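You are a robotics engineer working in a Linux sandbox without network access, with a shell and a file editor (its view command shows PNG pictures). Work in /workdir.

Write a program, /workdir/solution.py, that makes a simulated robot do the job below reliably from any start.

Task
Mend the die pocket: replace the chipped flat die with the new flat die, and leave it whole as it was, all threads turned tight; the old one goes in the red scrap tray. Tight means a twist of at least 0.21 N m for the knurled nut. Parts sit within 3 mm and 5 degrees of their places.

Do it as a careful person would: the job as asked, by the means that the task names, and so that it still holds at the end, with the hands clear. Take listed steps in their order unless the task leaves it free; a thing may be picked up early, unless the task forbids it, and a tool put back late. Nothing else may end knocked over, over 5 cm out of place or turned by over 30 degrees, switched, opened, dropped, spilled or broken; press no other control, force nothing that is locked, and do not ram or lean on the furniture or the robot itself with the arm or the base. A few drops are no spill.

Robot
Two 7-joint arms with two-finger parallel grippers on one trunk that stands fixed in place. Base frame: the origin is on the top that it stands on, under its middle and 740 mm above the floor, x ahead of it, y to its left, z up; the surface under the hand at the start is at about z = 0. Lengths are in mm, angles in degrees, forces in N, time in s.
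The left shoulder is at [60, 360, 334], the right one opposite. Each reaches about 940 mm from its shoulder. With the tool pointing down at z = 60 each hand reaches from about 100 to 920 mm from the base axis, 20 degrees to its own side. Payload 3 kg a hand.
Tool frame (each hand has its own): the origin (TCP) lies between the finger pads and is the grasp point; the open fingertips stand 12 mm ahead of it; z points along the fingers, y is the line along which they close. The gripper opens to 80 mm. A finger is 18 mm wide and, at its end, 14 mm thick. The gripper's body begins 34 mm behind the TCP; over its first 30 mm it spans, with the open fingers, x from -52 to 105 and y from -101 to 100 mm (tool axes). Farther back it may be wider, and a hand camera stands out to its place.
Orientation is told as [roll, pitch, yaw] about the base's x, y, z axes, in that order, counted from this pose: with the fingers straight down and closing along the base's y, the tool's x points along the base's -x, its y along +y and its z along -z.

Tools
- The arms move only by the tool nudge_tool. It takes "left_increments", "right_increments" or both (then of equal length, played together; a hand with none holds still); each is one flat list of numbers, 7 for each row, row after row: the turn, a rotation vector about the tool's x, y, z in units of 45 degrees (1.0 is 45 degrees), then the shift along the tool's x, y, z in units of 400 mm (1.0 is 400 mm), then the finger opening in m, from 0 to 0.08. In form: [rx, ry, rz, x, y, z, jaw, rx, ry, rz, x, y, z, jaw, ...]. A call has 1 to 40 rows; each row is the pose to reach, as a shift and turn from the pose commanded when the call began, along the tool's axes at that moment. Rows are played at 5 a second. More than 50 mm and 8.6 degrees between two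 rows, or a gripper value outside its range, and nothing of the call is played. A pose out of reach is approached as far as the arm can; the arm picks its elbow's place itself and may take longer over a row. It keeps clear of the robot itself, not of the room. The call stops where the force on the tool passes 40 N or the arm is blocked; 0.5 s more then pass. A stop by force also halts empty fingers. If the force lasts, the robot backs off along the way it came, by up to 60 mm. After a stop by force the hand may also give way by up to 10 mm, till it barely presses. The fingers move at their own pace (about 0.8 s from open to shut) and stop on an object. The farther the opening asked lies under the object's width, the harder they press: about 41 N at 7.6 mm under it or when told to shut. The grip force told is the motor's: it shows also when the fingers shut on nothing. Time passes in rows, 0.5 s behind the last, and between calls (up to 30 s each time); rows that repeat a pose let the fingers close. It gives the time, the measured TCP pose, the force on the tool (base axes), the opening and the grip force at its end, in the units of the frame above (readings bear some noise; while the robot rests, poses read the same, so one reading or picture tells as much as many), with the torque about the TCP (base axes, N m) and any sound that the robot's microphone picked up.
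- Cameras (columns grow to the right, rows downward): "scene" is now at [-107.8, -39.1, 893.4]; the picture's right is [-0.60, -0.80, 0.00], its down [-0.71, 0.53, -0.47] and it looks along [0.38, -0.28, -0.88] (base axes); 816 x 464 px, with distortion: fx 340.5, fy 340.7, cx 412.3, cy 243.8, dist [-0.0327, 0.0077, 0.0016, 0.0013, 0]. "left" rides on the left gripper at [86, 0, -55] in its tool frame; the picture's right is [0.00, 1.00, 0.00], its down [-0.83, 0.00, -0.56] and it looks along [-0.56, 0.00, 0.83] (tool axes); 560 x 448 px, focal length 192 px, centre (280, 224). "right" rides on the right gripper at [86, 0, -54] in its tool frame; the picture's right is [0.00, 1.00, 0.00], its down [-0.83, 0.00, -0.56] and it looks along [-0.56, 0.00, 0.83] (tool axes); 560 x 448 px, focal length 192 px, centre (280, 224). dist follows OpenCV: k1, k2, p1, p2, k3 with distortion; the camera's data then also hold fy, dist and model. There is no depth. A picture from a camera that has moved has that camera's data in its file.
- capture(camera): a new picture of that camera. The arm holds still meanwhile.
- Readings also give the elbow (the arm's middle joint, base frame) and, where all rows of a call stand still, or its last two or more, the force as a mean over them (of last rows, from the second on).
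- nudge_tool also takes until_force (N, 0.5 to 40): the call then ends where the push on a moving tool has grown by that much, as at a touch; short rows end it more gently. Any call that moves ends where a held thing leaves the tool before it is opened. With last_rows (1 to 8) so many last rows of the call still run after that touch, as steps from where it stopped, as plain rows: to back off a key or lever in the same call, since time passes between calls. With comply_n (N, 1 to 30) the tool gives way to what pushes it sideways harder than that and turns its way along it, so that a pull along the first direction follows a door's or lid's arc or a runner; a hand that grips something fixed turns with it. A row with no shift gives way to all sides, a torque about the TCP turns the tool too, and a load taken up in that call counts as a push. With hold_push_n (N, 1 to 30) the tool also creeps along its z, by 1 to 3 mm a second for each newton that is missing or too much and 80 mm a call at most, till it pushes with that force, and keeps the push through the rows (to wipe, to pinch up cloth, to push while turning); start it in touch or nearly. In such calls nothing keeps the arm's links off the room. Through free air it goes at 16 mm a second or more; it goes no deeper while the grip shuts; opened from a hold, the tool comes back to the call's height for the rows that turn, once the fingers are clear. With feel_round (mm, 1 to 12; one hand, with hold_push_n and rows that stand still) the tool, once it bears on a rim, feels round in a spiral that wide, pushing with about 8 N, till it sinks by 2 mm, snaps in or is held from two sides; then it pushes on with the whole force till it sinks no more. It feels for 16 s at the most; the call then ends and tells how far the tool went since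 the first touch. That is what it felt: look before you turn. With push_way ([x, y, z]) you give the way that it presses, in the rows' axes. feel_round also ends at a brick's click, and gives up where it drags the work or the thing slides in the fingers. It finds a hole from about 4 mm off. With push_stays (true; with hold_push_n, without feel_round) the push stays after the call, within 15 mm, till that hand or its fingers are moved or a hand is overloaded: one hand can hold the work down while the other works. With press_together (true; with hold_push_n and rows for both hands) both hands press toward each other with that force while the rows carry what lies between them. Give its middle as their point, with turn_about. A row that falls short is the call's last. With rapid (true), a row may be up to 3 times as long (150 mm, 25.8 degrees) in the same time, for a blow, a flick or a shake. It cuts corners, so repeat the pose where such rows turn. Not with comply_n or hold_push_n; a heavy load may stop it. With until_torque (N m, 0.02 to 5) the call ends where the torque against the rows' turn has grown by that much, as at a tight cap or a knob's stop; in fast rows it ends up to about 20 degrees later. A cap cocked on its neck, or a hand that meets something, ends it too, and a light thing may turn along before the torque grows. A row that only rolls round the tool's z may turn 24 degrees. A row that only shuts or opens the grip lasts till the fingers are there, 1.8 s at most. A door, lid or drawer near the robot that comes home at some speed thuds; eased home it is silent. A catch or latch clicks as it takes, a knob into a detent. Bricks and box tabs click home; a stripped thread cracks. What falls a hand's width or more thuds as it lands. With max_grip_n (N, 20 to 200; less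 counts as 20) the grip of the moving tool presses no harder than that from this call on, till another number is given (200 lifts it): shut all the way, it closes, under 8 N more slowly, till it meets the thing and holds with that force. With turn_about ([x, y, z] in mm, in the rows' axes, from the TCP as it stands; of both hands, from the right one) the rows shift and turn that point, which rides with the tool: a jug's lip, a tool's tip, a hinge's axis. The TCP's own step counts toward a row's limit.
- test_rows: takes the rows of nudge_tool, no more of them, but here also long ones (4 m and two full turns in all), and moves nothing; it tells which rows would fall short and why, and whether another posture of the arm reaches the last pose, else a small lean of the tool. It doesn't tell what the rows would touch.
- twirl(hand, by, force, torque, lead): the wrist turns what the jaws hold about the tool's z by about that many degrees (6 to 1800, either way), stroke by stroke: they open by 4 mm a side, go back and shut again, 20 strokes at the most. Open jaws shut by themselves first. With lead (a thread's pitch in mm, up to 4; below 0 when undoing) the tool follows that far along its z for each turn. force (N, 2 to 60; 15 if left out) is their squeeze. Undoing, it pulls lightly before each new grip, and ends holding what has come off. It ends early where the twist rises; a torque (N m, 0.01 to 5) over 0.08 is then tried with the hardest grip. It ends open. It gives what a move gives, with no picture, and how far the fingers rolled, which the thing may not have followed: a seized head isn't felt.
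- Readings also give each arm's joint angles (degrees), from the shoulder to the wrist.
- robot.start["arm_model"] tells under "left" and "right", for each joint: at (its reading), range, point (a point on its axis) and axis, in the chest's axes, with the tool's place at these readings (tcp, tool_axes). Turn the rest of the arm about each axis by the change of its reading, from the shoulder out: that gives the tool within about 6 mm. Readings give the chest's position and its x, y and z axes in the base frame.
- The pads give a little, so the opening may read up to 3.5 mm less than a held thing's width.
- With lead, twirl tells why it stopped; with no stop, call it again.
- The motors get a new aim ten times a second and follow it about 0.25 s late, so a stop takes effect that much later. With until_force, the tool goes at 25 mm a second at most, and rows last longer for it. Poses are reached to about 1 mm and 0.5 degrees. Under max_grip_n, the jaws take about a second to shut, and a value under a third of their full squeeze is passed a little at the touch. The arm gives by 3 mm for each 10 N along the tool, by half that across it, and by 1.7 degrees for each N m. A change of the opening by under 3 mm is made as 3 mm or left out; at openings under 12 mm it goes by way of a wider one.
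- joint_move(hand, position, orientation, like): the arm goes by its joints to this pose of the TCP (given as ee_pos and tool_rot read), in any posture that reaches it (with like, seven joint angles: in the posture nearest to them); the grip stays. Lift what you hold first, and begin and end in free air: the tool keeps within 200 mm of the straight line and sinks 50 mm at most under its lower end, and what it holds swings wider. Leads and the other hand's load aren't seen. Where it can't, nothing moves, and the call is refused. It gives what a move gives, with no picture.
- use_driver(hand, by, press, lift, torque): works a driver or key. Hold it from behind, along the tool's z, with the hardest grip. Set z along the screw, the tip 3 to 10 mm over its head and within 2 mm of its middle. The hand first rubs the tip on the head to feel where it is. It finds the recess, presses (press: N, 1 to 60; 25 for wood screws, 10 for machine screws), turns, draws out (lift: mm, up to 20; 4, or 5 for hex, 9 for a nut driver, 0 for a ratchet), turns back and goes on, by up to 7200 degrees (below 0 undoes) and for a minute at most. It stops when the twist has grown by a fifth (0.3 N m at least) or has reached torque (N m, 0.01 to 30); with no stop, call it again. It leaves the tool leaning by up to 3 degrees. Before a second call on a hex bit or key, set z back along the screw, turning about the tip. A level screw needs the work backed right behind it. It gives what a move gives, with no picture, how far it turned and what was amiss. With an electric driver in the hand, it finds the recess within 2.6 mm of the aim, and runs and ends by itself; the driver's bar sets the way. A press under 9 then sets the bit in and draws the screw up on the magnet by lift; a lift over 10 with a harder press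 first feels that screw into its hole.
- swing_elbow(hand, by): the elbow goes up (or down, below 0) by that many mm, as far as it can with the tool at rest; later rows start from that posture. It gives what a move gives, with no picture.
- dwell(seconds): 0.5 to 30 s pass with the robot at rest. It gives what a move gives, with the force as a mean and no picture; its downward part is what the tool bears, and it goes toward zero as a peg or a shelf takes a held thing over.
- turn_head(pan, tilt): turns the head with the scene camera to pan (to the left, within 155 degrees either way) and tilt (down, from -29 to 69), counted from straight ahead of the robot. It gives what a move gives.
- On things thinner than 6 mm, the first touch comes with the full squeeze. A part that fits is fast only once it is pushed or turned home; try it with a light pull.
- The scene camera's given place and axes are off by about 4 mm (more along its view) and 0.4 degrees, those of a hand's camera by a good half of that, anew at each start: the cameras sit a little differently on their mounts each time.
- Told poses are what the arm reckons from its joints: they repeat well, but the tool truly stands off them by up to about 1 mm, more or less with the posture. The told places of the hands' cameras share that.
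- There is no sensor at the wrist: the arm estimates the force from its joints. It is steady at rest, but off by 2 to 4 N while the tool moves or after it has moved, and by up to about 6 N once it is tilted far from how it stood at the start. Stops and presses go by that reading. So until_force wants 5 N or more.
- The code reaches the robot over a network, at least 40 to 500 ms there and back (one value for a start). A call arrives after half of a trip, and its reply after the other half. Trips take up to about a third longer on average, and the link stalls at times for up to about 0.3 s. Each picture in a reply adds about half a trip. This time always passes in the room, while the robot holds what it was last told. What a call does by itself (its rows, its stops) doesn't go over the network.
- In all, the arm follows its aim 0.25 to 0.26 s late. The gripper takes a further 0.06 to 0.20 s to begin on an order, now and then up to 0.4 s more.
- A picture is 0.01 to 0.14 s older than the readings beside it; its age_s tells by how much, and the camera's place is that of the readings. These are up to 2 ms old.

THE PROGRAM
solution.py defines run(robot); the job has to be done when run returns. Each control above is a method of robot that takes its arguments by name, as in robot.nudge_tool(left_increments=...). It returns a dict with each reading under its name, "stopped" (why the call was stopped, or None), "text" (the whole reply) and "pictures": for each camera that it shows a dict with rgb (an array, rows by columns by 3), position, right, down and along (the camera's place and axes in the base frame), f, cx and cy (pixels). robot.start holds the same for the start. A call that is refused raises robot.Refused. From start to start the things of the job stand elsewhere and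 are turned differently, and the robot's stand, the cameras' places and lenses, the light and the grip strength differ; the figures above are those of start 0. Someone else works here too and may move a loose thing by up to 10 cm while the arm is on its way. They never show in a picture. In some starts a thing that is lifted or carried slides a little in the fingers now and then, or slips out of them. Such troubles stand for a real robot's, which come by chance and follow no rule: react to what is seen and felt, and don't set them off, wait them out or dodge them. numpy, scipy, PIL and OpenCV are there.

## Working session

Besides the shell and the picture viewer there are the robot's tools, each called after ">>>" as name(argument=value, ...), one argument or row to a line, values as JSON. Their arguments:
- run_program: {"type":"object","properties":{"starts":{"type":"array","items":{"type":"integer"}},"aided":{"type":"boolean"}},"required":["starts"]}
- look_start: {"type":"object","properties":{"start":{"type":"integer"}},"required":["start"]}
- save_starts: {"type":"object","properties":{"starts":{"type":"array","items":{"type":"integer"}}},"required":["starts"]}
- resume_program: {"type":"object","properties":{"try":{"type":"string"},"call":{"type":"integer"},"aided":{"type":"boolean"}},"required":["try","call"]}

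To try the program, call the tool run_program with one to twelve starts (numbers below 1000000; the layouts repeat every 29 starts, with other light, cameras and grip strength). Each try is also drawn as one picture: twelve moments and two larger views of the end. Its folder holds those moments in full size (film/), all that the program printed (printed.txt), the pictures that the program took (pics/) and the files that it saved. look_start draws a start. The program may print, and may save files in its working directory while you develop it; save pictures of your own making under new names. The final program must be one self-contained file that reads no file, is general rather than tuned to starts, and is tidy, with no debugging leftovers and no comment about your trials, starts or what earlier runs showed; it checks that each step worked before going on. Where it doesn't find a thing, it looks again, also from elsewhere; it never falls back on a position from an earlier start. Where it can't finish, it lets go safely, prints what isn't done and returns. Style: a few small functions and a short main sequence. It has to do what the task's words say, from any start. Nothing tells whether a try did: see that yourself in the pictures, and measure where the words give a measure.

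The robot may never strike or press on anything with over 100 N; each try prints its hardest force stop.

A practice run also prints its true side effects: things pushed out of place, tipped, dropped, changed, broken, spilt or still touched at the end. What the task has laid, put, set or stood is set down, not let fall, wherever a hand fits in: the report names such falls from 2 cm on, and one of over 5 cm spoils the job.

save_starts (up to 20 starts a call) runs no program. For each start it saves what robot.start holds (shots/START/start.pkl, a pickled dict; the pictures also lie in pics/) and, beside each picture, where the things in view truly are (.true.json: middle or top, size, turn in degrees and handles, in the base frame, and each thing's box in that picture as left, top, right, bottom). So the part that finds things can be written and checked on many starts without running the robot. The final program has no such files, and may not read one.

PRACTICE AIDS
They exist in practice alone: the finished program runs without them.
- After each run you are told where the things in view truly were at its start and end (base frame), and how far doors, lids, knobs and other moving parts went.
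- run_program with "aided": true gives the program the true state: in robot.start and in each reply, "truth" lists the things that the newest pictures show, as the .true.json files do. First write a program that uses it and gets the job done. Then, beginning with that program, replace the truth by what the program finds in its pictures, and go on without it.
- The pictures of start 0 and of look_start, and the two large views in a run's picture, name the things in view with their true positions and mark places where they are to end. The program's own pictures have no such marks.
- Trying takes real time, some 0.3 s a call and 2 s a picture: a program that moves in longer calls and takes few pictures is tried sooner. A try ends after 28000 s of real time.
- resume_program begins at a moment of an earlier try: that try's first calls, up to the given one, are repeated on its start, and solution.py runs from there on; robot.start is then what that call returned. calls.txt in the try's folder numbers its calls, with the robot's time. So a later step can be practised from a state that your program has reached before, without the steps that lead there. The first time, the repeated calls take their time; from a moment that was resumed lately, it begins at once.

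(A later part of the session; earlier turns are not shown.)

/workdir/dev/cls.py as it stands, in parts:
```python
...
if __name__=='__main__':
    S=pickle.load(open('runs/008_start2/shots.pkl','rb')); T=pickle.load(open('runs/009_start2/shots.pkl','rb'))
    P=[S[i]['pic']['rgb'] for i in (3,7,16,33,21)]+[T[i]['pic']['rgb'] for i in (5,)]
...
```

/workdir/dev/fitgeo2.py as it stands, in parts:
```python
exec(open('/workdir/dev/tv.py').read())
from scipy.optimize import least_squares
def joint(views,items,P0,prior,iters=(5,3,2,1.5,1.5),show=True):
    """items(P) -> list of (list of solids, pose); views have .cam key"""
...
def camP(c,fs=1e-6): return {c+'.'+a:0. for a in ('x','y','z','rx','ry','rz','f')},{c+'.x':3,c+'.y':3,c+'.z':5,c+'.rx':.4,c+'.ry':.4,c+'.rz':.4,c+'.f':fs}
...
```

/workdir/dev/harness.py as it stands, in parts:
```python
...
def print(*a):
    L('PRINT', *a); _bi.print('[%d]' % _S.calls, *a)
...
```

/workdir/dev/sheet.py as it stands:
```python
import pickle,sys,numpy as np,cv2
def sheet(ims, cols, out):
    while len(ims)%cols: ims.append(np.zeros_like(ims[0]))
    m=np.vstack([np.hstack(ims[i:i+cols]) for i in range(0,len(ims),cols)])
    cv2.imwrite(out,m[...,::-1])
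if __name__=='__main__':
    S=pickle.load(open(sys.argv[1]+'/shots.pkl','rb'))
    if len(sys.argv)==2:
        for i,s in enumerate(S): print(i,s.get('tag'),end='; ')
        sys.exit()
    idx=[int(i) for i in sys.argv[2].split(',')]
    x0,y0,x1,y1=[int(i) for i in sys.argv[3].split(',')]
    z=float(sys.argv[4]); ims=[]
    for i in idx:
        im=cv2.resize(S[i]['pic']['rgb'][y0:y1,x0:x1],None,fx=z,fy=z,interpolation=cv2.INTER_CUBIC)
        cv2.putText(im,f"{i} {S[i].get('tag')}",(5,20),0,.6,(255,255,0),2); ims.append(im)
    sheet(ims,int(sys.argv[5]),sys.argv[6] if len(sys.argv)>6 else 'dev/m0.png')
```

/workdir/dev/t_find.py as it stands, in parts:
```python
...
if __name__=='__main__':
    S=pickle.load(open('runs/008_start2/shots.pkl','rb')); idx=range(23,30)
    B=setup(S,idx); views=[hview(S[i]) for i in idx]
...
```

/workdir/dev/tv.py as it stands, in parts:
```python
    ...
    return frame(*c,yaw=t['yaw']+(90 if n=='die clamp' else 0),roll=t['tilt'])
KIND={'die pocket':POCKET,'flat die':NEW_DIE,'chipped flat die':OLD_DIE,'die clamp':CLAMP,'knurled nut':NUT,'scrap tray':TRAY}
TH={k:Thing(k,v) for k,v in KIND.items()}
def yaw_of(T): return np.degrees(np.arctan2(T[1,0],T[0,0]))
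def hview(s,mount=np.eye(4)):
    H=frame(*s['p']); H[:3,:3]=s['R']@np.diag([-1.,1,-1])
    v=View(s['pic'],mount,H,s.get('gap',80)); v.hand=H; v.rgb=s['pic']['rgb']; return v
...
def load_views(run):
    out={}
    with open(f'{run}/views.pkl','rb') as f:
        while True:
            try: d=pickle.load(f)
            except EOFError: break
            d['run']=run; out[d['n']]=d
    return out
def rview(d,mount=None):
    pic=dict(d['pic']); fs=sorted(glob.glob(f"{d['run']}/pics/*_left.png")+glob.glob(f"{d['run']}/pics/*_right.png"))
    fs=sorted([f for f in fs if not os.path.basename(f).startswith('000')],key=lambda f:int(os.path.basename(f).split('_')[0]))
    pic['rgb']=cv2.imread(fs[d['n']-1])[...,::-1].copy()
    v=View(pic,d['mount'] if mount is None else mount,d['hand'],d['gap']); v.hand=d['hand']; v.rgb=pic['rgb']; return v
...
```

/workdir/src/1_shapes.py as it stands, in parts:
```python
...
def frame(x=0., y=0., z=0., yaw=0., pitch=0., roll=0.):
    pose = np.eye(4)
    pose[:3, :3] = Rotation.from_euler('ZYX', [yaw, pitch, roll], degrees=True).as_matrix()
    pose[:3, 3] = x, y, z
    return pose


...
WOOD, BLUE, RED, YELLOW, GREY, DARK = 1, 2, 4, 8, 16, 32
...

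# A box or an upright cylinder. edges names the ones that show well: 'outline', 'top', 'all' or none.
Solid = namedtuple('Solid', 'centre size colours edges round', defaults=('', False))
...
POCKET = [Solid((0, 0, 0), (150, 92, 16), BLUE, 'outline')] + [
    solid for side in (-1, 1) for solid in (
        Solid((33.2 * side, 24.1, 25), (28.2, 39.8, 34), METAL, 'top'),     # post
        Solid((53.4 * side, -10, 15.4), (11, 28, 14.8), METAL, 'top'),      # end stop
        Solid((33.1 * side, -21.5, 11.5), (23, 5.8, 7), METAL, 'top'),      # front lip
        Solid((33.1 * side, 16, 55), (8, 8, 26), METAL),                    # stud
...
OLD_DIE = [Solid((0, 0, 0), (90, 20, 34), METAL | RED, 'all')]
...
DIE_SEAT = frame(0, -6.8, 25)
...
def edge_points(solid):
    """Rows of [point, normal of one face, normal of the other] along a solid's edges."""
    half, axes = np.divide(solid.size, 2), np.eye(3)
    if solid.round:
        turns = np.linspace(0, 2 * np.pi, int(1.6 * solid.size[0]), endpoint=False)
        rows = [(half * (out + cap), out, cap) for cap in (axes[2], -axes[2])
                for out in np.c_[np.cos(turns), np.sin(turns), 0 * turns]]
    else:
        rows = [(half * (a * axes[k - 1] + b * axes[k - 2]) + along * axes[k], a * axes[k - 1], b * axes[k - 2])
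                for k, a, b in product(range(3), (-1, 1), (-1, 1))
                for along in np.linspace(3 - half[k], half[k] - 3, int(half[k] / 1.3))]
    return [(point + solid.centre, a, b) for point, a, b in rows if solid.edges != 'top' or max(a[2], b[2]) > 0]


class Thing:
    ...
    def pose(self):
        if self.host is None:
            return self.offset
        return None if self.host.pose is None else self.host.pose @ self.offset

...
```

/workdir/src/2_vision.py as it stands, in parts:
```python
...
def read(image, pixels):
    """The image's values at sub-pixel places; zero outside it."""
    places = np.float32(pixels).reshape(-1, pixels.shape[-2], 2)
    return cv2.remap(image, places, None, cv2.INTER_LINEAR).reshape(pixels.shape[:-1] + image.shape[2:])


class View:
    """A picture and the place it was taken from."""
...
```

View /workdir/dev/m0.png

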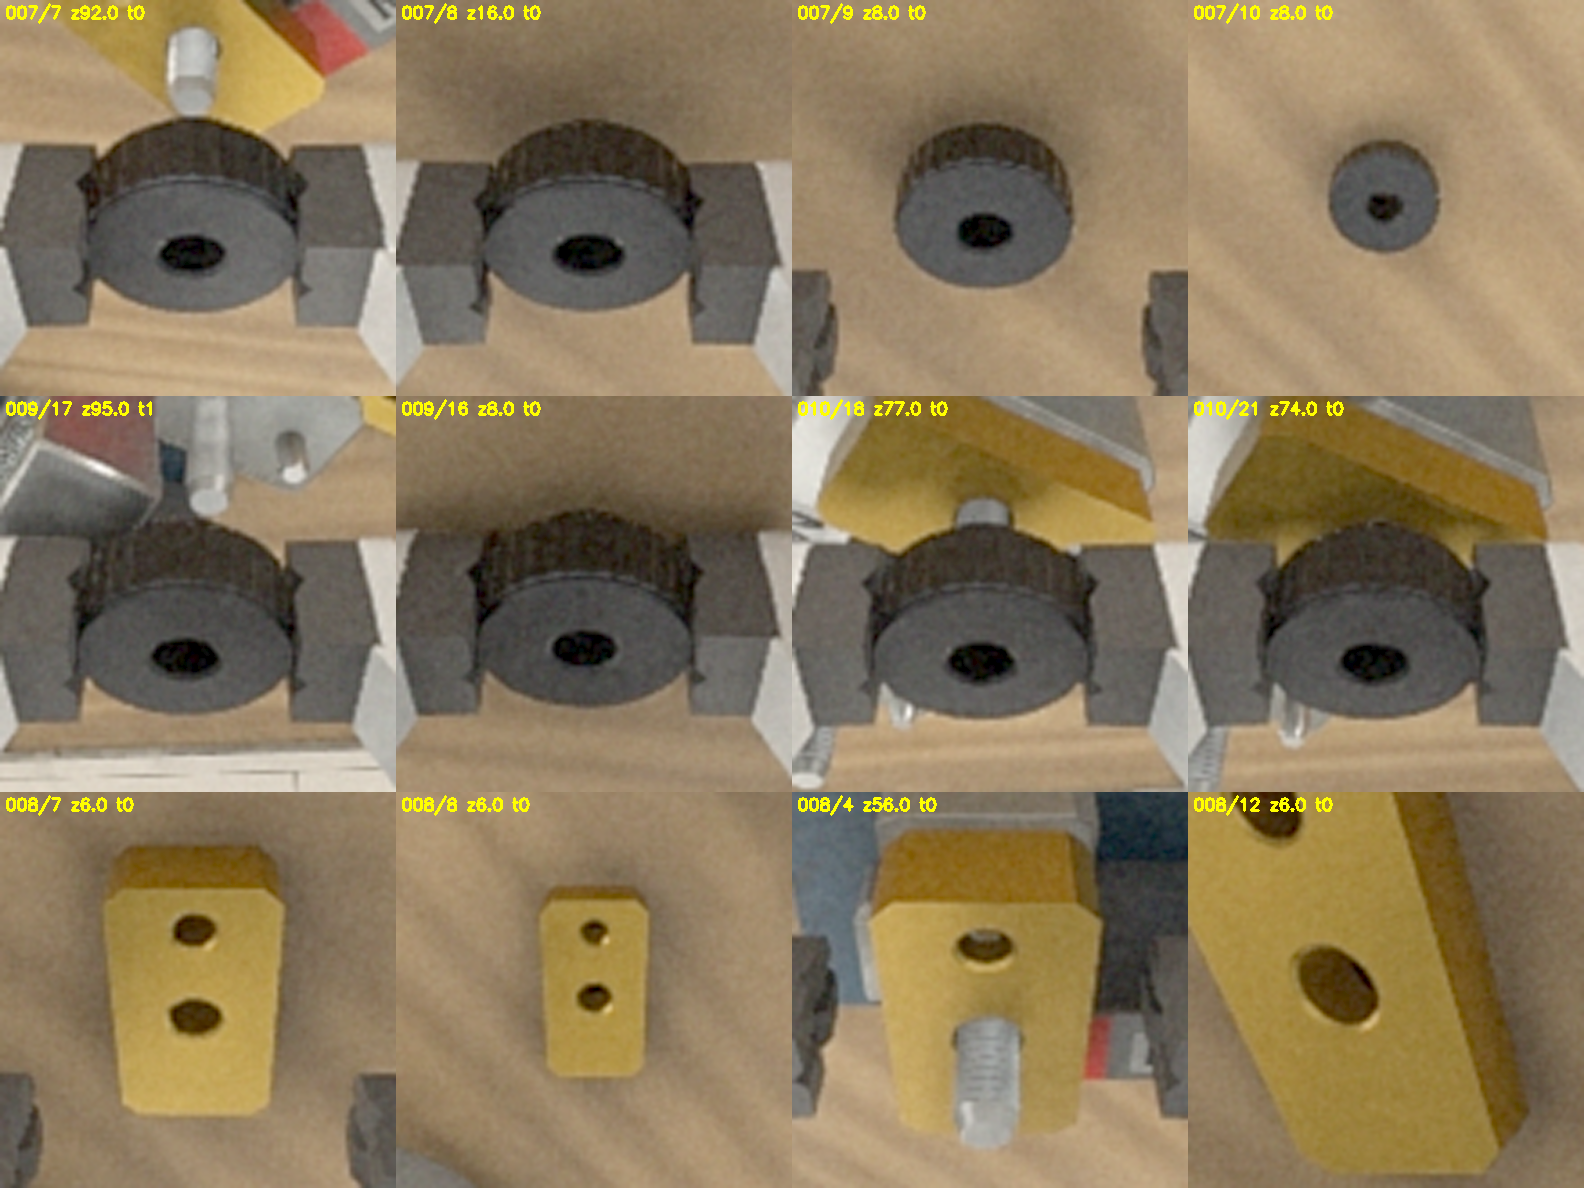

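```bash
cd /workdir && python - <<'E'
s=open('src/1_shapes.py').read()
s=s.replace("""# A box or an upright cylinder. edges names the ones that show well: 'outline', 'top', 'all' or none.""","""# A box or an upright cylinder. edges names the ones that show well: 'outline', 'top', 'level', 'all' or none.""")
s=s.replace("""    return [(point + solid.centre, a, b) for point, a, b in rows if solid.edges != 'top' or max(a[2], b[2]) > 0]""",
"""    return [(point + solid.centre, a, b) for point, a, b in rows
            if {'top': a[2] + b[2] > 0, 'level': a[2] + b[2] != 0}.get(solid.edges, True)]""")
open('src/1_shapes.py','w').write(s)
E
cat > dev/a.py <<'E'
__name__='x'
exec(open('/workdir/dev/fitgeo2.py').read())
NOM=frame(-85.6,0,54.7,90,0,145.8)
_p=View.project
def project(self,points,mount=np.eye(4)):
    u=(_p(self,points,mount)-self.centre)/self.focal
    return u*(1+getattr(self,'k1',0)*np.minimum((u*u).sum(-1,keepdims=True),3))*self.focal+self.centre
View.project=project
def items(P,v):
    v.k1=P['k1']/100
    T=frame(P['px'],P['py'],P['pz'],P['yaw'])
    out=[([POCKET[0]._replace(size=(P['bl'],P['bw'],16))]+POCKET[1:],T),([OLD_DIE[0]._replace(edges='')]+[Solid((0,0,0),(4,4,4),0,'all')],T@DIE_SEAT)]
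    for s in (-1,1):
        out.append(([Solid((0,0,0),(P['cl'],P['cw'],12),YELLOW,'level')],T@frame(33.1*s,P['cy'],48,90)))
        out.append(([Solid((0,0,0),(P['nd'],P['nd'],10),DARK,'outline',True),Solid((0,0,0),(P['hole'],P['hole'],10),DARK,'top',True)],T@frame(P['nx']*s,P['ny'],P['nz'])))
    return out
for k in map(int,sys.argv[1:]):
    D=load_views(f'runs/017_start{k}'); T=D[1]['things'][0]
    for r in (range(1,22),range(22,43)):
        V=[rview(D[n],np.eye(4)) for n in r]
        for v in V: v.pose=v.hand@NOM; v.cam='r'
        V=V[:1]+V[2:9]+V[10:21:2]
        G=dict(k1=0.,px=T[0,3],py=T[1,3],pz=8.,yaw=yaw_of(T),bl=150.,bw=92.,cy=17.,cl=50.,cw=26.,nd=28.,hole=8.,nz=65.,ny=16.,nx=33.1)
        P0,pr=camP('r',.02); P0.update(G); pr.update(px=3,py=3,pz=1e-4,k1=3,nz=1e-4); print(k,end=' '); joint(V,items,P0,pr,iters=(7,5,3,2,1.5))
E
python dev/a.py 2 31 > dev/o1.txt & python dev/a.py 60 3; wait; cat dev/o1.txt
cat > dev/b.py <<'E'
exec(open('/workdir/dev/tv.py').read())
ims=[]
for run in ('008_start2','009_start2','010_start2'):
  for i,s in enumerate(pickle.load(open(f'runs/{run}/shots.pkl','rb'))):
    v=hview(s)
    for t in s['truth']:
        if t['name']!='knurled nut': continue
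        d=v.pose[:3,3]-t['centre']; el=np.degrees(np.arcsin(d[2]/np.linalg.norm(d))); u=v.project(np.array([t['centre']],float))[0].round().astype(int)
        if el<28 and 30<u[0]<530 and 30<u[1]<370 and v.open[u[1],u[0]]: ims.append((np.linalg.norm(d),el,v.rgb[u[1]-28:u[1]+28,u[0]-28:u[0]+28]))
ims.sort(key=lambda a:a[0]); out=[]
for d,el,im in ims[:6]:
    im=np.uint8(255*(cv2.resize(im,None,fx=5,fy=5,interpolation=cv2.INTER_CUBIC)/255)**.6); cv2.putText(im,'%d %d'%(d,el),(5,18),0,.55,(255,255,0),2); out.append(im)
sheet(out,6,'dev/m0.png')
E
python dev/b.py
```

```text
60 med 0.305 r.x=0.52 r.y=-1.70 r.z=-3.54 r.rx=-0.03 r.ry=-0.22 r.rz=0.32 r.f=-0.61 k1=1.10 px=318.79 py=-125.95 pz=8.00 yaw=-40.12 bl=148.28 bw=90.53 cy=17.29 cl=50.11 cw=25.58 nd=28.02 hole=8.54 nz=65.00 ny=16.19 nx=33.13
60 med 0.297 r.x=-2.40 r.y=-0.74 r.z=0.77 r.rx=-0.16 r.ry=0.02 r.rz=0.01 r.f=-0.64 k1=1.76 px=317.83 py=-126.57 pz=8.00 yaw=-40.01 bl=147.48 bw=90.39 cy=17.00 cl=50.12 cw=25.44 nd=27.58 hole=8.19 nz=65.00 ny=16.03 nx=33.12
3 med 0.376 r.x=0.32 r.y=0.33 r.z=-1.35 r.rx=-0.33 r.ry=-0.53 r.rz=0.66 r.f=-0.50 k1=0.94 px=354.68 py=-151.52 pz=8.00 yaw=-38.87 bl=148.41 bw=90.38 cy=17.22 cl=50.00 cw=25.51 nd=27.99 hole=8.67 nz=65.00 ny=16.24 nx=33.08
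3 med 0.288 r.x=0.28 r.y=0.12 r.z=-1.52 r.rx=-0.11 r.ry=-0.21 r.rz=0.16 r.f=-0.20 k1=0.60 px=355.50 py=-151.20 pz=8.00 yaw=-38.14 bl=148.35 bw=90.76 cy=17.22 cl=50.27 cw=25.32 nd=27.84 hole=8.64 nz=65.00 ny=16.25 nx=33.17
2 med 0.319 r.x=1.90 r.y=0.67 r.z=4.20 r.rx=0.03 r.ry=-0.14 r.rz=0.09 r.f=-0.74 k1=0.57 px=318.63 py=-125.97 pz=8.00 yaw=-40.14 bl=148.69 bw=90.18 cy=17.06 cl=49.98 cw=25.62 nd=27.78 hole=8.35 nz=65.00 ny=16.12 nx=33.12
2 med 0.291 r.x=-0.49 r.y=-0.71 r.z=-4.15 r.rx=0.07 r.ry=0.09 r.rz=-0.04 r.f=0.01 k1=1.71 px=318.19 py=-126.71 pz=8.00 yaw=-40.06 bl=147.36 bw=90.20 cy=17.08 cl=50.11 cw=25.30 nd=27.52 hole=8.32 nz=65.00 ny=16.20 nx=33.18
31 med 0.309 r.x=-1.71 r.y=-2.34 r.z=1.45 r.rx=-0.28 r.ry=-0.05 r.rz=0.19 r.f=-0.32 k1=0.42 px=318.55 py=-126.25 pz=8.00 yaw=-40.07 bl=148.27 bw=90.37 cy=17.16 cl=50.02 cw=25.40 nd=27.51 hole=2.64 nz=65.00 ny=16.13 nx=33.17
31 med 0.296 r.x=0.14 r.y=1.84 r.z=-1.16 r.rx=0.10 r.ry=-0.20 r.rz=0.27 r.f=-0.15 k1=1.15 px=318.26 py=-126.45 pz=8.00 yaw=-40.31 bl=148.04 bw=90.50 cy=17.08 cl=50.22 cw=25.13 nd=27.62 hole=8.58 nz=65.00 ny=16.22 nx=33.24
```

View /workdir/dev/m0.png

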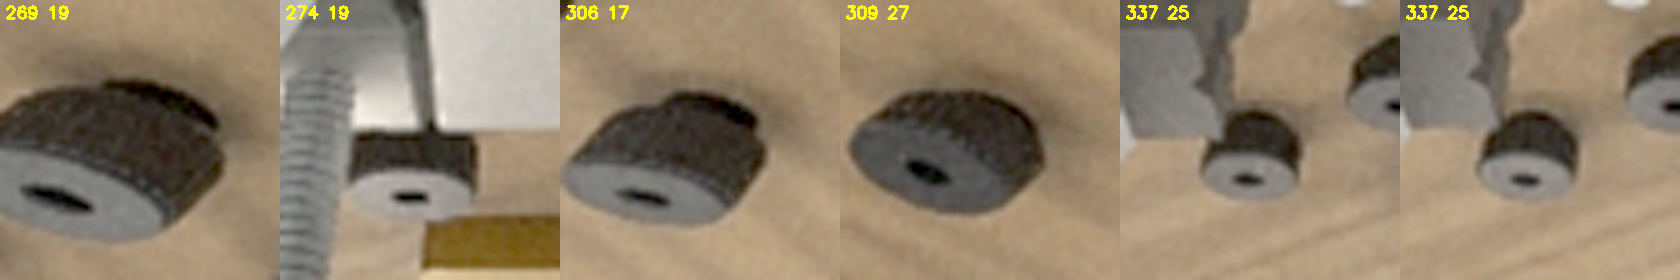

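```bash
cd /workdir; wc -l src/*.py dev/*.py; cat dev/build.sh; cat src/1_shapes.py
```

```text
  192 src/1_shapes.py
  202 src/2_vision.py
   57 src/3_bench.py
  132 src/4_arm.py
  414 src/5_job.py
   24 dev/a.py
   13 dev/b.py
   20 dev/cls.py
   26 dev/fitgeo.py
   51 dev/fitgeo2.py
   73 dev/harness.py
   58 dev/lib.py
   26 dev/p_cal.py
   17 dev/sheet.py
   37 dev/stats.py
   30 dev/t_find.py
   10 dev/t_scene.py
   43 dev/tv.py
   70 dev/vis0.py
 1495 total
#!/bin/bash
cd /workdir
if [ "$1" = clean ]; then cat src/*.py > solution.py; else cat src/*.py dev/harness.py $1 > solution.py; fi
python -c "import ast;ast.parse(open('/workdir/solution.py').read())" && wc -l solution.py
"""Mend the die pocket: nuts and clamps off, chipped die to the tray, new die in, clamps and nuts on.

Lengths are in mm and angles in degrees. Poses are 4 x 4 matrices in the base frame. A hand's frame
is its tool frame turned half round about y, so that a hand pointing down has its z axis up.
"""
from collections import namedtuple
from itertools import product

import cv2
import numpy as np
from scipy.ndimage import grey_closing
from scipy.spatial.transform import Rotation


class Mishap(Exception):
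    """A step did not work; it can be tried again after a fresh look."""


class GiveUp(Exception):
    """The job cannot be finished."""


# ---------------------------------------------------------------- geometry

def frame(x=0., y=0., z=0., yaw=0., pitch=0., roll=0.):
    pose = np.eye(4)
    pose[:3, :3] = Rotation.from_euler('ZYX', [yaw, pitch, roll], degrees=True).as_matrix()
    pose[:3, 3] = x, y, z
    return pose


def nudged(pose, step, axes=np.eye(3)):
    """The pose(s) shifted by step[:3] and turned about their origin by step[3:], both along axes."""
    out = np.array(pose)
    out[..., :3, :3] = Rotation.from_rotvec(step[..., 3:] @ axes.T, degrees=True).as_matrix() @ out[..., :3, :3]
    out[..., :3, 3] += step[..., :3] @ axes.T
    return out


def raised(pose, height):
    return frame(z=height) @ pose


def placed(pose, points):
    return points @ np.swapaxes(pose[..., :3, :3], -1, -2) + pose[..., None, :3, 3]


def relative(origin, pose):
    return np.linalg.inv(origin) @ pose


def tilt(pose):
    return np.degrees(np.arccos(np.clip(pose[..., 2, 2], -1, 1)))


def yaw_of(pose):
    return np.degrees(np.arctan2(pose[1, 0], pose[0, 0]))


def wrap(angle):
    return (angle + 180) % 360 - 180


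def grid(*axes):
    return np.array(list(product(*axes)), float)


# ---------------------------------------------------------------- the things of the job

WOOD, BLUE, RED, YELLOW, GREY, DARK = 1, 2, 4, 8, 16, 32
METAL = GREY | DARK
CORNERS = grid((-1, 1), (-1, 1), (-1, 1))
FLIPS = [frame(), frame(yaw=180), frame(roll=180), frame(pitch=180)]
RESTS = [frame(), frame(roll=90), frame(pitch=90)]
QUARTERS = [frame(yaw=yaw) @ flip @ rest for rest in RESTS for flip in FLIPS for yaw in (0, 90)]
SPINS = [frame(yaw=yaw, roll=roll) for roll in (0, 180) for yaw in range(0, 360, 15)]

# A box or an upright cylinder. edges names the ones that show well: 'outline', 'top', 'level', 'all' or none.
Solid = namedtuple('Solid', 'centre size colours edges round', defaults=('', False))
Box = namedtuple('Box', 'pose half colours', defaults=(0,))

POCKET = [Solid((0, 0, 0), (150, 92, 16), BLUE, 'outline')] + [
    solid for side in (-1, 1) for solid in (
        Solid((33.2 * side, 24.1, 25), (28.2, 39.8, 34), METAL, 'top'),     # post
        Solid((53.4 * side, -10, 15.4), (11, 28, 14.8), METAL, 'top'),      # end stop
        Solid((33.1 * side, -21.5, 11.5), (23, 5.8, 7), METAL, 'top'),      # front lip
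        Solid((33.1 * side, 16, 55), (8, 8, 26), METAL),                    # stud
        Solid((33.1 * side, 34, 47), (6, 6, 10), METAL))]                   # pin
TRAY = [Solid((0, 0, 0), (160, 100, 30), RED, 'outline')]
TRAY_WALLS = [Solid((0, 0, -13), (160, 100, 4), RED)] + [
    solid for side in (-1, 1) for solid in (Solid((77 * side, 0, 0), (6, 100, 30), RED),
                                            Solid((0, 47 * side, 0), (160, 6, 30), RED))]
OLD_DIE = [Solid((0, 0, 0), (90, 20, 34), METAL | RED, 'all')]
NEW_DIE = [Solid((0, 0, 0), (90, 20, 34), METAL, 'all')]
CLAMP = [Solid((0, 0, 0), (50, 26, 12), YELLOW, 'all'),
         Solid((0, 0, 0), (9, 9, 12), METAL, 'all', True), Solid((18, 0, 0), (7.5, 7.5, 12), METAL, 'all', True)]
NUT = [Solid((0, 0, 0), (28, 28, 16), DARK, 'outline', True), Solid((0, 0, 0), (9, 9, 16), METAL, 'all', True)]

DIE_SEAT = frame(0, -6.8, 25)
CLAMP_SEATS = [frame(33.1 * side, 16, 48, yaw=90) for side in (-1, 1)]
NUT_SEATS = [frame(33.1 * side, 16, 62) for side in (-1, 1)]
THREAD, PITCH, TIGHT = 7.6, 1.25, 0.21      # a nut's travel and lead in mm, its least twist in N m


def edge_points(solid):
    """Rows of [point, normal of one face, normal of the other] along a solid's edges."""
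    half, axes = np.divide(solid.size, 2), np.eye(3)
    if solid.round:
        turns = np.linspace(0, 2 * np.pi, int(1.6 * solid.size[0]), endpoint=False)
        rows = [(half * (out + cap), out, cap) for cap in (axes[2], -axes[2])
                for out in np.c_[np.cos(turns), np.sin(turns), 0 * turns]]
    else:
        rows = [(half * (a * axes[k - 1] + b * axes[k - 2]) + along * axes[k], a * axes[k - 1], b * axes[k - 2])
                for k, a, b in product(range(3), (-1, 1), (-1, 1))
                for along in np.linspace(3 - half[k], half[k] - 3, int(half[k] / 1.3))]
    return [(point + solid.centre, a, b) for point, a, b in rows
            if {'top': a[2] + b[2] > 0, 'level': a[2] + b[2] != 0}.get(solid.edges, True)]


class Thing:
    """A rigid thing. Its first solid is its body; twins are the turns that leave it as it was."""

    def __init__(self, name, solids, twins=FLIPS[:1], loose=True, walls=None, mark=None):
        self.name, self.solids, self.walls, self.twins = name, solids, walls or solids, np.array(twins)
        self.half, self.colours, self.round = np.divide(solids[0].size, 2), solids[0].colours, solids[0].round
        self.loose = loose          # whether it is handled, and so may come to lie any way up
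        self.mark = mark            # picture of its top face, which tells its ends apart
        self.host = self.offset = None
        self.seat = self.due = None     # its place on the pocket; where it lands if it slips from the hand
        rows = [(row, k, solid.edges != 'outline') for k, solid in enumerate(solids) if solid.edges
                for row in edge_points(solid)]
        self.edges, self.owners, self.creases = map(np.array, zip(*rows))

    @property
    def pose(self):
        if self.host is None:
            return self.offset
        return None if self.host.pose is None else self.host.pose @ self.offset

    def place(self, pose, host=None):
        """Note where it is, and which hand or thing it moves with."""
        self.host, self.offset = host, pose if host is None else relative(host.pose, pose)

    def is_at(self, pose, distance, angle):
        misses = relative(pose, self.pose @ self.twins)
        angles = tilt(misses) if self.round else np.degrees(Rotation.from_matrix(misses[:, :3, :3]).magnitude())
        return np.linalg.norm(misses[0, :3, 3]) < distance and angles.min() < angle

    def depth(self, pose):
        """How far it reaches below its middle."""
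        up = abs(pose[..., 2, :3])
        if self.round:
            return np.hypot(up[..., 0], up[..., 1]) * self.half[0] + up[..., 2] * self.half[2]
        return up @ self.half

    def landing(self, pose):
        """Set down like this: how many quarter turns it will lie from upright, and by what angle it will tip."""
        up = pose[2, :3]
        if self.round:
            up = np.array([np.hypot(*up[:2]), 0, up[2]])
        axis = abs(up / self.half).argmax()
        turns = 0 if axis == 2 and (up[2] > 0 or len(self.twins) > 1) else 1 if axis == 0 else 2
        return turns, np.degrees(np.arccos(min(abs(up[axis]), 1)))


def boxes(pose, solids):
    return [Box(pose @ frame(*solid.centre), np.divide(solid.size, 2), solid.colours) for solid in solids]


def hand_boxes(jaw):
    """The finger pads, their links and, last, the gripper's body, in the hand's frame."""
    return [box for side in (-1, 1) for box in (
        Box(frame(0, side * (jaw / 2 + 7.5), -1), np.array((9, 7, 11))),
        Box(frame(0, side * (jaw / 2 + 20), 25, roll=-30 * side), np.array((8, 7, 17))))
    ] + [Box(frame(-26.5, 0, 74), np.array((78.5, 100, 40)))]


def clearance(poses, carried, fixed):
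    """For each pose of a frame that carries boxes, how far at least they stay from the fixed ones."""
    a, b = np.array([box.half for box in carried]), np.array([box.half for box in fixed])[:, None, None]
    between = (np.linalg.inv([box.pose for box in fixed])[:, None, None] @ np.reshape(poses, (-1, 1, 4, 4))
               @ np.array([box.pose for box in carried]))
    turn, shift = between[..., :3, :3], between[..., :3, 3]
    along_fixed = abs(shift) - b - (abs(turn) * a[:, None]).sum(-1)
    along_carried = abs((turn * shift[..., None]).sum(-2)) - a - (abs(turn) * b[..., None]).sum(-2)
    return np.maximum(along_fixed, along_carried).max(-1).min((0, 2))


def clamp_mark():
    x, y = np.meshgrid(np.arange(-23, 23.1, .5), np.arange(-8, 8.1, .5))
    return np.float32((np.hypot(x, y) > 4.5) & (np.hypot(x - 18, y) > 3.7))
```

```bash
cd /workdir; cat src/2_vision.py src/3_bench.py
```

```text
# ---------------------------------------------------------------- seeing

def classify(rgb):
    """Each pixel's colour class, white-balanced on the wooden table."""
    image = cv2.GaussianBlur(np.float32(rgb), (0, 0), .7) + 4
    tint, wood_tint = np.log(image[..., ::2] / image[..., 1:2]), np.array([.21, -.33])
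    off = np.linalg.norm(tint - wood_tint, axis=2)
    wood = np.median(image[off <= max(.17, off.min())], axis=0)
    red, blue = np.moveaxis(tint - np.log(wood[::2] / wood[1]) + wood_tint, 2, 0)
    tests = [blue - red > .22, (red > .45) & (blue > -.4), blue < -.62, red - blue > .3, image[..., 1] > .62 * wood[1]]
    return np.uint8(np.select(tests, [BLUE, RED, YELLOW, WOOD, GREY], DARK))


def read(image, pixels):
    """The image's values at sub-pixel places; zero outside it."""
    places = np.float32(pixels).reshape(-1, pixels.shape[-2], 2)
    return cv2.remap(image, places, None, cv2.INTER_LINEAR).reshape(pixels.shape[:-1] + image.shape[2:])


class View:
    """A picture and the place it was taken from."""

    def __init__(self, picture, mount=np.eye(4), hand=None, jaw=None):
        rgb, self.focal, self.centre = picture['rgb'], picture['f'], np.array([picture['cx'], picture['cy']]) - .5
        if 'dist' in picture:
            lens = np.array([[self.focal, 0, self.centre[0]], [0, self.focal, self.centre[1]], [0, 0, 1]])
            rgb = cv2.undistort(rgb, lens, np.array(picture['dist'], float))
        u, _, v = np.linalg.svd(np.c_[picture['right'], picture['down'], picture['along']])
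        self.pose = frame(*picture['position'])
        self.pose[:3, :3] = u @ v
        self.pose = self.pose @ mount
        self.tones = cv2.GaussianBlur(16 * np.sqrt(np.float32(rgb) + 10), (0, 0), .7)
        self.colours = classify(rgb)
        self.open = np.ones(rgb.shape[:2], np.uint8)
        if hand is not None:        # the gripper's body and fingers hide a part of the picture
            self.open[-58:] = 0
            for box in hand_boxes(jaw)[:-1]:
                self.open[self.shadow(placed(hand @ box.pose, CORNERS * box.half), 2)] = 0

    def project(self, points, mount=np.eye(4)):
        seen = placed(np.linalg.inv(self.pose @ mount), points)
        return np.clip(seen[..., :2] / np.maximum(seen[..., 2:], 1) * self.focal + self.centre, -5000, 5000)

    def unproject(self, pixels, heights):
        rays = np.c_[(pixels - self.centre) / self.focal, np.ones(len(pixels))] @ self.pose[:3, :3].T
        return self.pose[:3, 3] + rays * ((heights - self.pose[2, 3]) / np.minimum(rays[:, 2], -.01))[:, None]

    def shadow(self, points, margin=0):
        """The pixels that the hull of these points covers."""
        mask, hull = np.zeros_like(self.open), cv2.convexHull(np.int32(self.project(points).round()))
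        cv2.fillConvexPoly(mask, hull, 1)
        if margin:
            cv2.polylines(mask, [hull], True, 1, 2 * margin)
        return mask > 0

    def expected(self, solids):
        """For each pixel, the colours that these boxes may give it."""
        colours = np.zeros_like(self.open)
        for pose, half, colour in solids:
            colours[self.shadow(placed(pose, CORNERS * half), 2)] |= colour
        return colours

    def face(self, pose, thing, shape):
        """The middle of the thing's top face at two pixels to the mm, or None if it is turned away."""
        eye = relative(pose, self.pose)[:3, 3]
        if eye[2] - thing.half[2] < .25 * np.linalg.norm(eye):
            return None
        y, x = (np.indices(shape) - (np.array(shape)[:, None, None] - 1) / 2) / 2
        return read(self.tones, self.project(placed(pose, np.dstack([x, y, 0 * x + thing.half[2]]))))[..., 1].copy()


def blocked(points, eye, solids):
    """For each box and point, whether the box stands between the point and the eye."""
    back = np.linalg.inv([pose for pose, _, _ in solids])
    half = np.array([half for _, half, _ in solids])[:, None] - .2
    start = placed(back, points)
    ray = placed(back, eye[None]) - start + 1e-9
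    a, b = (-half - start) / ray, (half - start) / ray
    return np.minimum(a, b).max(axis=2).clip(0) < np.maximum(a, b).min(axis=2).clip(None, 1)


def match_edges(view, thing, pose, others, mount, reach):
    """The thing's visible edge points, each with its normal in the picture and the nearest real edge."""
    points, eye = placed(pose, thing.edges[:, 0]), (view.pose @ mount)[:3, 3]
    faces = thing.edges[:, 1:] @ pose[:3, :3].T
    facing = np.einsum('nfk,nk->nf', faces, eye - points) > 0
    hidden = blocked(points, eye, boxes(pose, thing.solids) + others)
    hidden[thing.owners, np.arange(len(points))] = False
    pixels = view.project(points, mount)
    seen = facing.any(1) & (thing.creases | ~facing.all(1)) & ~hidden.any(0) & (read(view.open, pixels) > 0)
    along = view.project(points + .1 * np.cross(faces[:, 0], faces[:, 1]), mount) - pixels
    normals = along[:, ::-1] * (1, -1) / (np.linalg.norm(along, axis=1, keepdims=True) + 1e-9)
    steps = np.arange(-reach - .75, reach + .8, .25)
    profile = read(view.tones, pixels[:, None] + steps[:, None] * normals[:, None])
    slope, steps = np.linalg.norm(profile[:, 4:] - profile[:, :-4], axis=2), steps[3:-3]
    peaks = (slope[:, 1:-1] >= slope[:, :-2]) & (slope[:, 1:-1] > slope[:, 2:])
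    strength = slope[:, 1:-1] * peaks * np.exp(-.5 * (steps / reach) ** 2)
    found = pixels + steps[strength.argmax(1), None] * normals
    weight = np.clip(strength.max(1) / 25, 0, 1) * (strength.max(1) > 6)
    return thing.edges[seen, 0], normals[seen], found[seen], weight[seen]


Fit = namedtuple('Fit', 'quality pose mount')


def refine(thing, views, others, guess, give, axes=np.eye(3), mount_give=(0,) * 6):
    """Fit the thing's edges to the pictures. give says how far the guess may be off along and about axes."""
    give, state = np.r_[give, mount_give], np.zeros(12)

    def unpack(state):
        return nudged(guess, (state * give)[:6], axes), nudged(np.eye(4), (state * give)[6:])

    def misses(state):
        pose, mount = unpack(state)
        return np.concatenate([((view.project(placed(pose, points), mount) - found) * normals).sum(1)
                               for view, (points, normals, found, _) in zip(views, matches)])

    for reach in (7, 5, 4, 3, 2, 1.5):
        matches = [match_edges(view, thing, unpack(state)[0], others, unpack(state)[1], reach) for view in views]
        strength = np.concatenate([match[3] for match in matches])
        if len(strength) < 15:
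            return Fit(0, guess, np.eye(4))
        miss = misses(state)
        slopes = np.array([misses(state + .01 * step) - miss for step in np.eye(12)]).T / .01
        for _ in range(4):
            weight = 80 * len(views) / len(miss) * strength / (1 + (3 * miss / reach) ** 2)
            step = np.linalg.solve(slopes.T * weight @ slopes + np.eye(12), slopes.T * weight @ miss + state)
            state, miss = state - step, miss - slopes @ step
    pose, mount = unpack(state)
    return Fit(np.mean((strength > 0) & (abs(miss) < 1)) * colour_match(thing, views, others, pose), pose, mount)


def colour_match(thing, views, others, pose):
    """The share of the thing's outline that has its colours; a half counts in full, as metal mirrors."""
    right = total = 0
    for view in views:
        area = view.shadow(placed(pose, CORNERS * thing.half * .85)) & (view.open > 0)
        own = view.colours & thing.colours > 0
        right += np.sum(area & own)
        total += np.sum(area & (own | (view.colours & view.expected(others) & (METAL | YELLOW) == 0)))
    return min(1, 2 * right / max(total, 1))


FACE_POINTS = np.array([[np.roll([1, (2 * n + 1) / 34 - 1, (2 * (21 * n % 34) + 1) / 34 - 1], k)
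                         for n in range(34)] for k in range(3)])


def covered(view, image, poses, half):
    """For each pose, the image summed over the area that a box takes up, in square mm."""
    eye = placed(np.linalg.inv(poses), view.pose[None, :3, 3])[:, 0]
    areas = abs(eye) / np.linalg.norm(eye, axis=1, keepdims=True) * 4 * half.prod() / half
    points = (FACE_POINTS * (half * np.sign(eye))[:, None, None]).reshape(len(poses), -1, 3)
    return (read(image, view.project(placed(poses, points))).reshape(len(poses), 3, -1).mean(2) * areas).sum(1)


def bulky(mask, radius):
    """The parts of the mask that are wide enough for a disc of this radius."""
    core = cv2.distanceTransform(np.uint8(mask), cv2.DIST_L2, 3) > radius
    return cv2.distanceTransform(np.uint8(~core), cv2.DIST_L2, 3) < 1.2 * radius


def search(thing, views, others, on_table, lying):
    """Three poses, the best first, that cover patches of the thing's colours which no other thing accounts for.

    The thing is taken to be lying on the table, or else to lean anyhow.
    """
    random, inner, outer, seeds, taken = np.random.default_rng(0), [], [], [], []
    for view in views:
        odd = (view.colours & (view.expected(others) | WOOD) == 0) & (view.open > 0)
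        own = odd & (view.colours & thing.colours > 0)
        bare = ~own & (view.colours & (WOOD | BLUE | RED) > 0) & (view.open > 0)
        own &= ~bulky(odd, 1.5 * thing.half[1:].sum() * view.focal / view.pose[2, 3])
        inner.append(np.float32(own) + odd - .7 * bare)
        outer.append(np.float32(odd))
        chance = own.ravel() + 1e-9
        picks = random.choice(len(chance), 4000 // len(views), p=chance / chance.sum())
        poses = nudged(np.array(RESTS)[random.integers(3 if thing.loose else 1, size=len(picks))],
                       np.outer(random.uniform(0, 360, len(picks)), (0, 0, 0, 0, 0, 1)))
        heights = thing.depth(poses) + (0 if lying else random.uniform(0, 70, len(picks)))
        poses[:, :3, 3] = view.unproject(np.c_[picks % own.shape[1], picks // own.shape[1]], heights)
        seeds.append(poses)
    for _ in range(3):
        poses, give = np.vstack(seeds), np.array((1, 1, 0, 0, 0, 2) if lying else (1, 1, 1, 2, 2, 2))
        for spread in (7, 6, 5, 4, 3, 2, 1.5, 1, .7, .5):
            scores = sum(covered(view, a, poses, thing.half) - covered(view, b, poses, thing.half + 9)
                         for view, a, b in zip(views, inner, outer))
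            middles = poses[:, :3, 3]
            barred = [np.linalg.norm(middles - place, axis=1) < 2 * thing.half[0] for place in taken]
            scores[np.any([middles[:, 2] < thing.depth(poses) - 2, ~on_table(middles), *barred], axis=0)] = -np.inf
            best = poses[np.argsort(-scores)[:40]]
            poses = np.vstack([best, nudged(np.repeat(best, 25, 0), random.normal(size=(1000, 6)) * give * spread)])
        taken.append(best[0, :3, 3])
        yield best[0]


def likeness(thing, views, pose, unseen):
    """How well the top face matches the thing's mark; unseen if no picture shows that face."""
    faces = [view.face(pose, thing, np.add(thing.mark.shape, 6)) for view in views]
    return max((cv2.matchTemplate(face, thing.mark, cv2.TM_CCOEFF_NORMED).max() for face in faces if face is not None),
               default=unseen)



class Bench:
    """The table and what is known of the things on it."""

    def __init__(self):
        self.pocket = Thing('die pocket', POCKET, loose=False)
        self.tray = Thing('scrap tray', TRAY, FLIPS[:2], loose=False, walls=TRAY_WALLS)
        self.old_die, self.new_die = Thing('chipped die', OLD_DIE), Thing('new die', NEW_DIE)
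        self.clamps = [Thing('clamp', CLAMP, FLIPS[::2], mark=clamp_mark()) for _ in CLAMP_SEATS]
        self.nuts = [Thing('nut', NUT, SPINS) for _ in NUT_SEATS]
        riders = [self.old_die, *self.clamps, *self.nuts]
        for rider, seat in zip(riders, [DIE_SEAT, *CLAMP_SEATS, *NUT_SEATS]):
            rider.host, rider.offset, rider.seat = self.pocket, seat, seat
        self.new_die.seat = DIE_SEAT
        self.things = [self.pocket, self.tray, self.new_die, *riders]
        self.fixtures = [Box(frame(z=-50), np.array((2000, 2000, 50)))]
        self.lanes, self.ends = np.arange(-450, 451, 30), np.full(31, 700)
        self.spots = np.zeros((0, 3))

    def measure(self, view):
        """Take from an overview where the bare table ends, and where there is room to set things down."""
        wood = np.uint8(view.colours == WOOD)
        points = grid(np.arange(400, 711, 10), self.lanes, [0])
        bare = read(cv2.erode(wood, np.ones((9, 9))), view.project(points))
        self.ends = grey_closing((bare * points[:, 0]).reshape(-1, len(self.lanes)).max(0, initial=400), 7) + 10
        self.fixtures += [Box(frame(end, lane, 0, pitch=26) @ frame(100, 0, 150), np.array((100, 25, 150)))
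                          for end, lane in zip(self.ends, self.lanes)]      # the leaflet leans back from there
        points = grid(np.arange(130, 500, 30), np.arange(-300, 301, 30), [0])
        self.spots = points[read(cv2.blur(np.float32(wood), (33, 33)), view.project(points)) > .97]

    def on_table(self, points):
        x, y = points[:, 0], points[:, 1]
        return (x > -80) & (abs(y) < 650) & (x < np.interp(y, self.lanes, self.ends))

    def around(self, *left_out):
        """The boxes of all things whose place is known, but for these."""
        return [box for thing in self.things if thing not in left_out and thing.pose is not None
                for box in boxes(thing.pose, thing.walls)]

    def obstacles(self, *left_out):
        return self.fixtures + self.around(*left_out)

    def guesses(self, thing, views, lying):
        riders = [rider for rider in self.things if rider.host is thing]
        return search(thing, views, self.around(thing, *riders), self.on_table, lying)

    def fit(self, thing, views, guesses, give, axes=np.eye(3), mount_give=(0,) * 6):
        """The best fit from these guesses; the mark on the thing's top counts for it or against it."""
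        host, offset, fits = thing.host, thing.offset, []
        for guess in guesses:
            thing.place(guess)
            fit = refine(thing, views, self.around(thing), guess, give, axes, mount_give)
            bonus = 0 if thing.mark is None else likeness(thing, views, fit.pose, .5) - .5
            fits.append(fit._replace(quality=fit.quality + .3 * bonus))
        thing.host, thing.offset = host, offset
        return max(fits, key=lambda fit: fit.quality)
```

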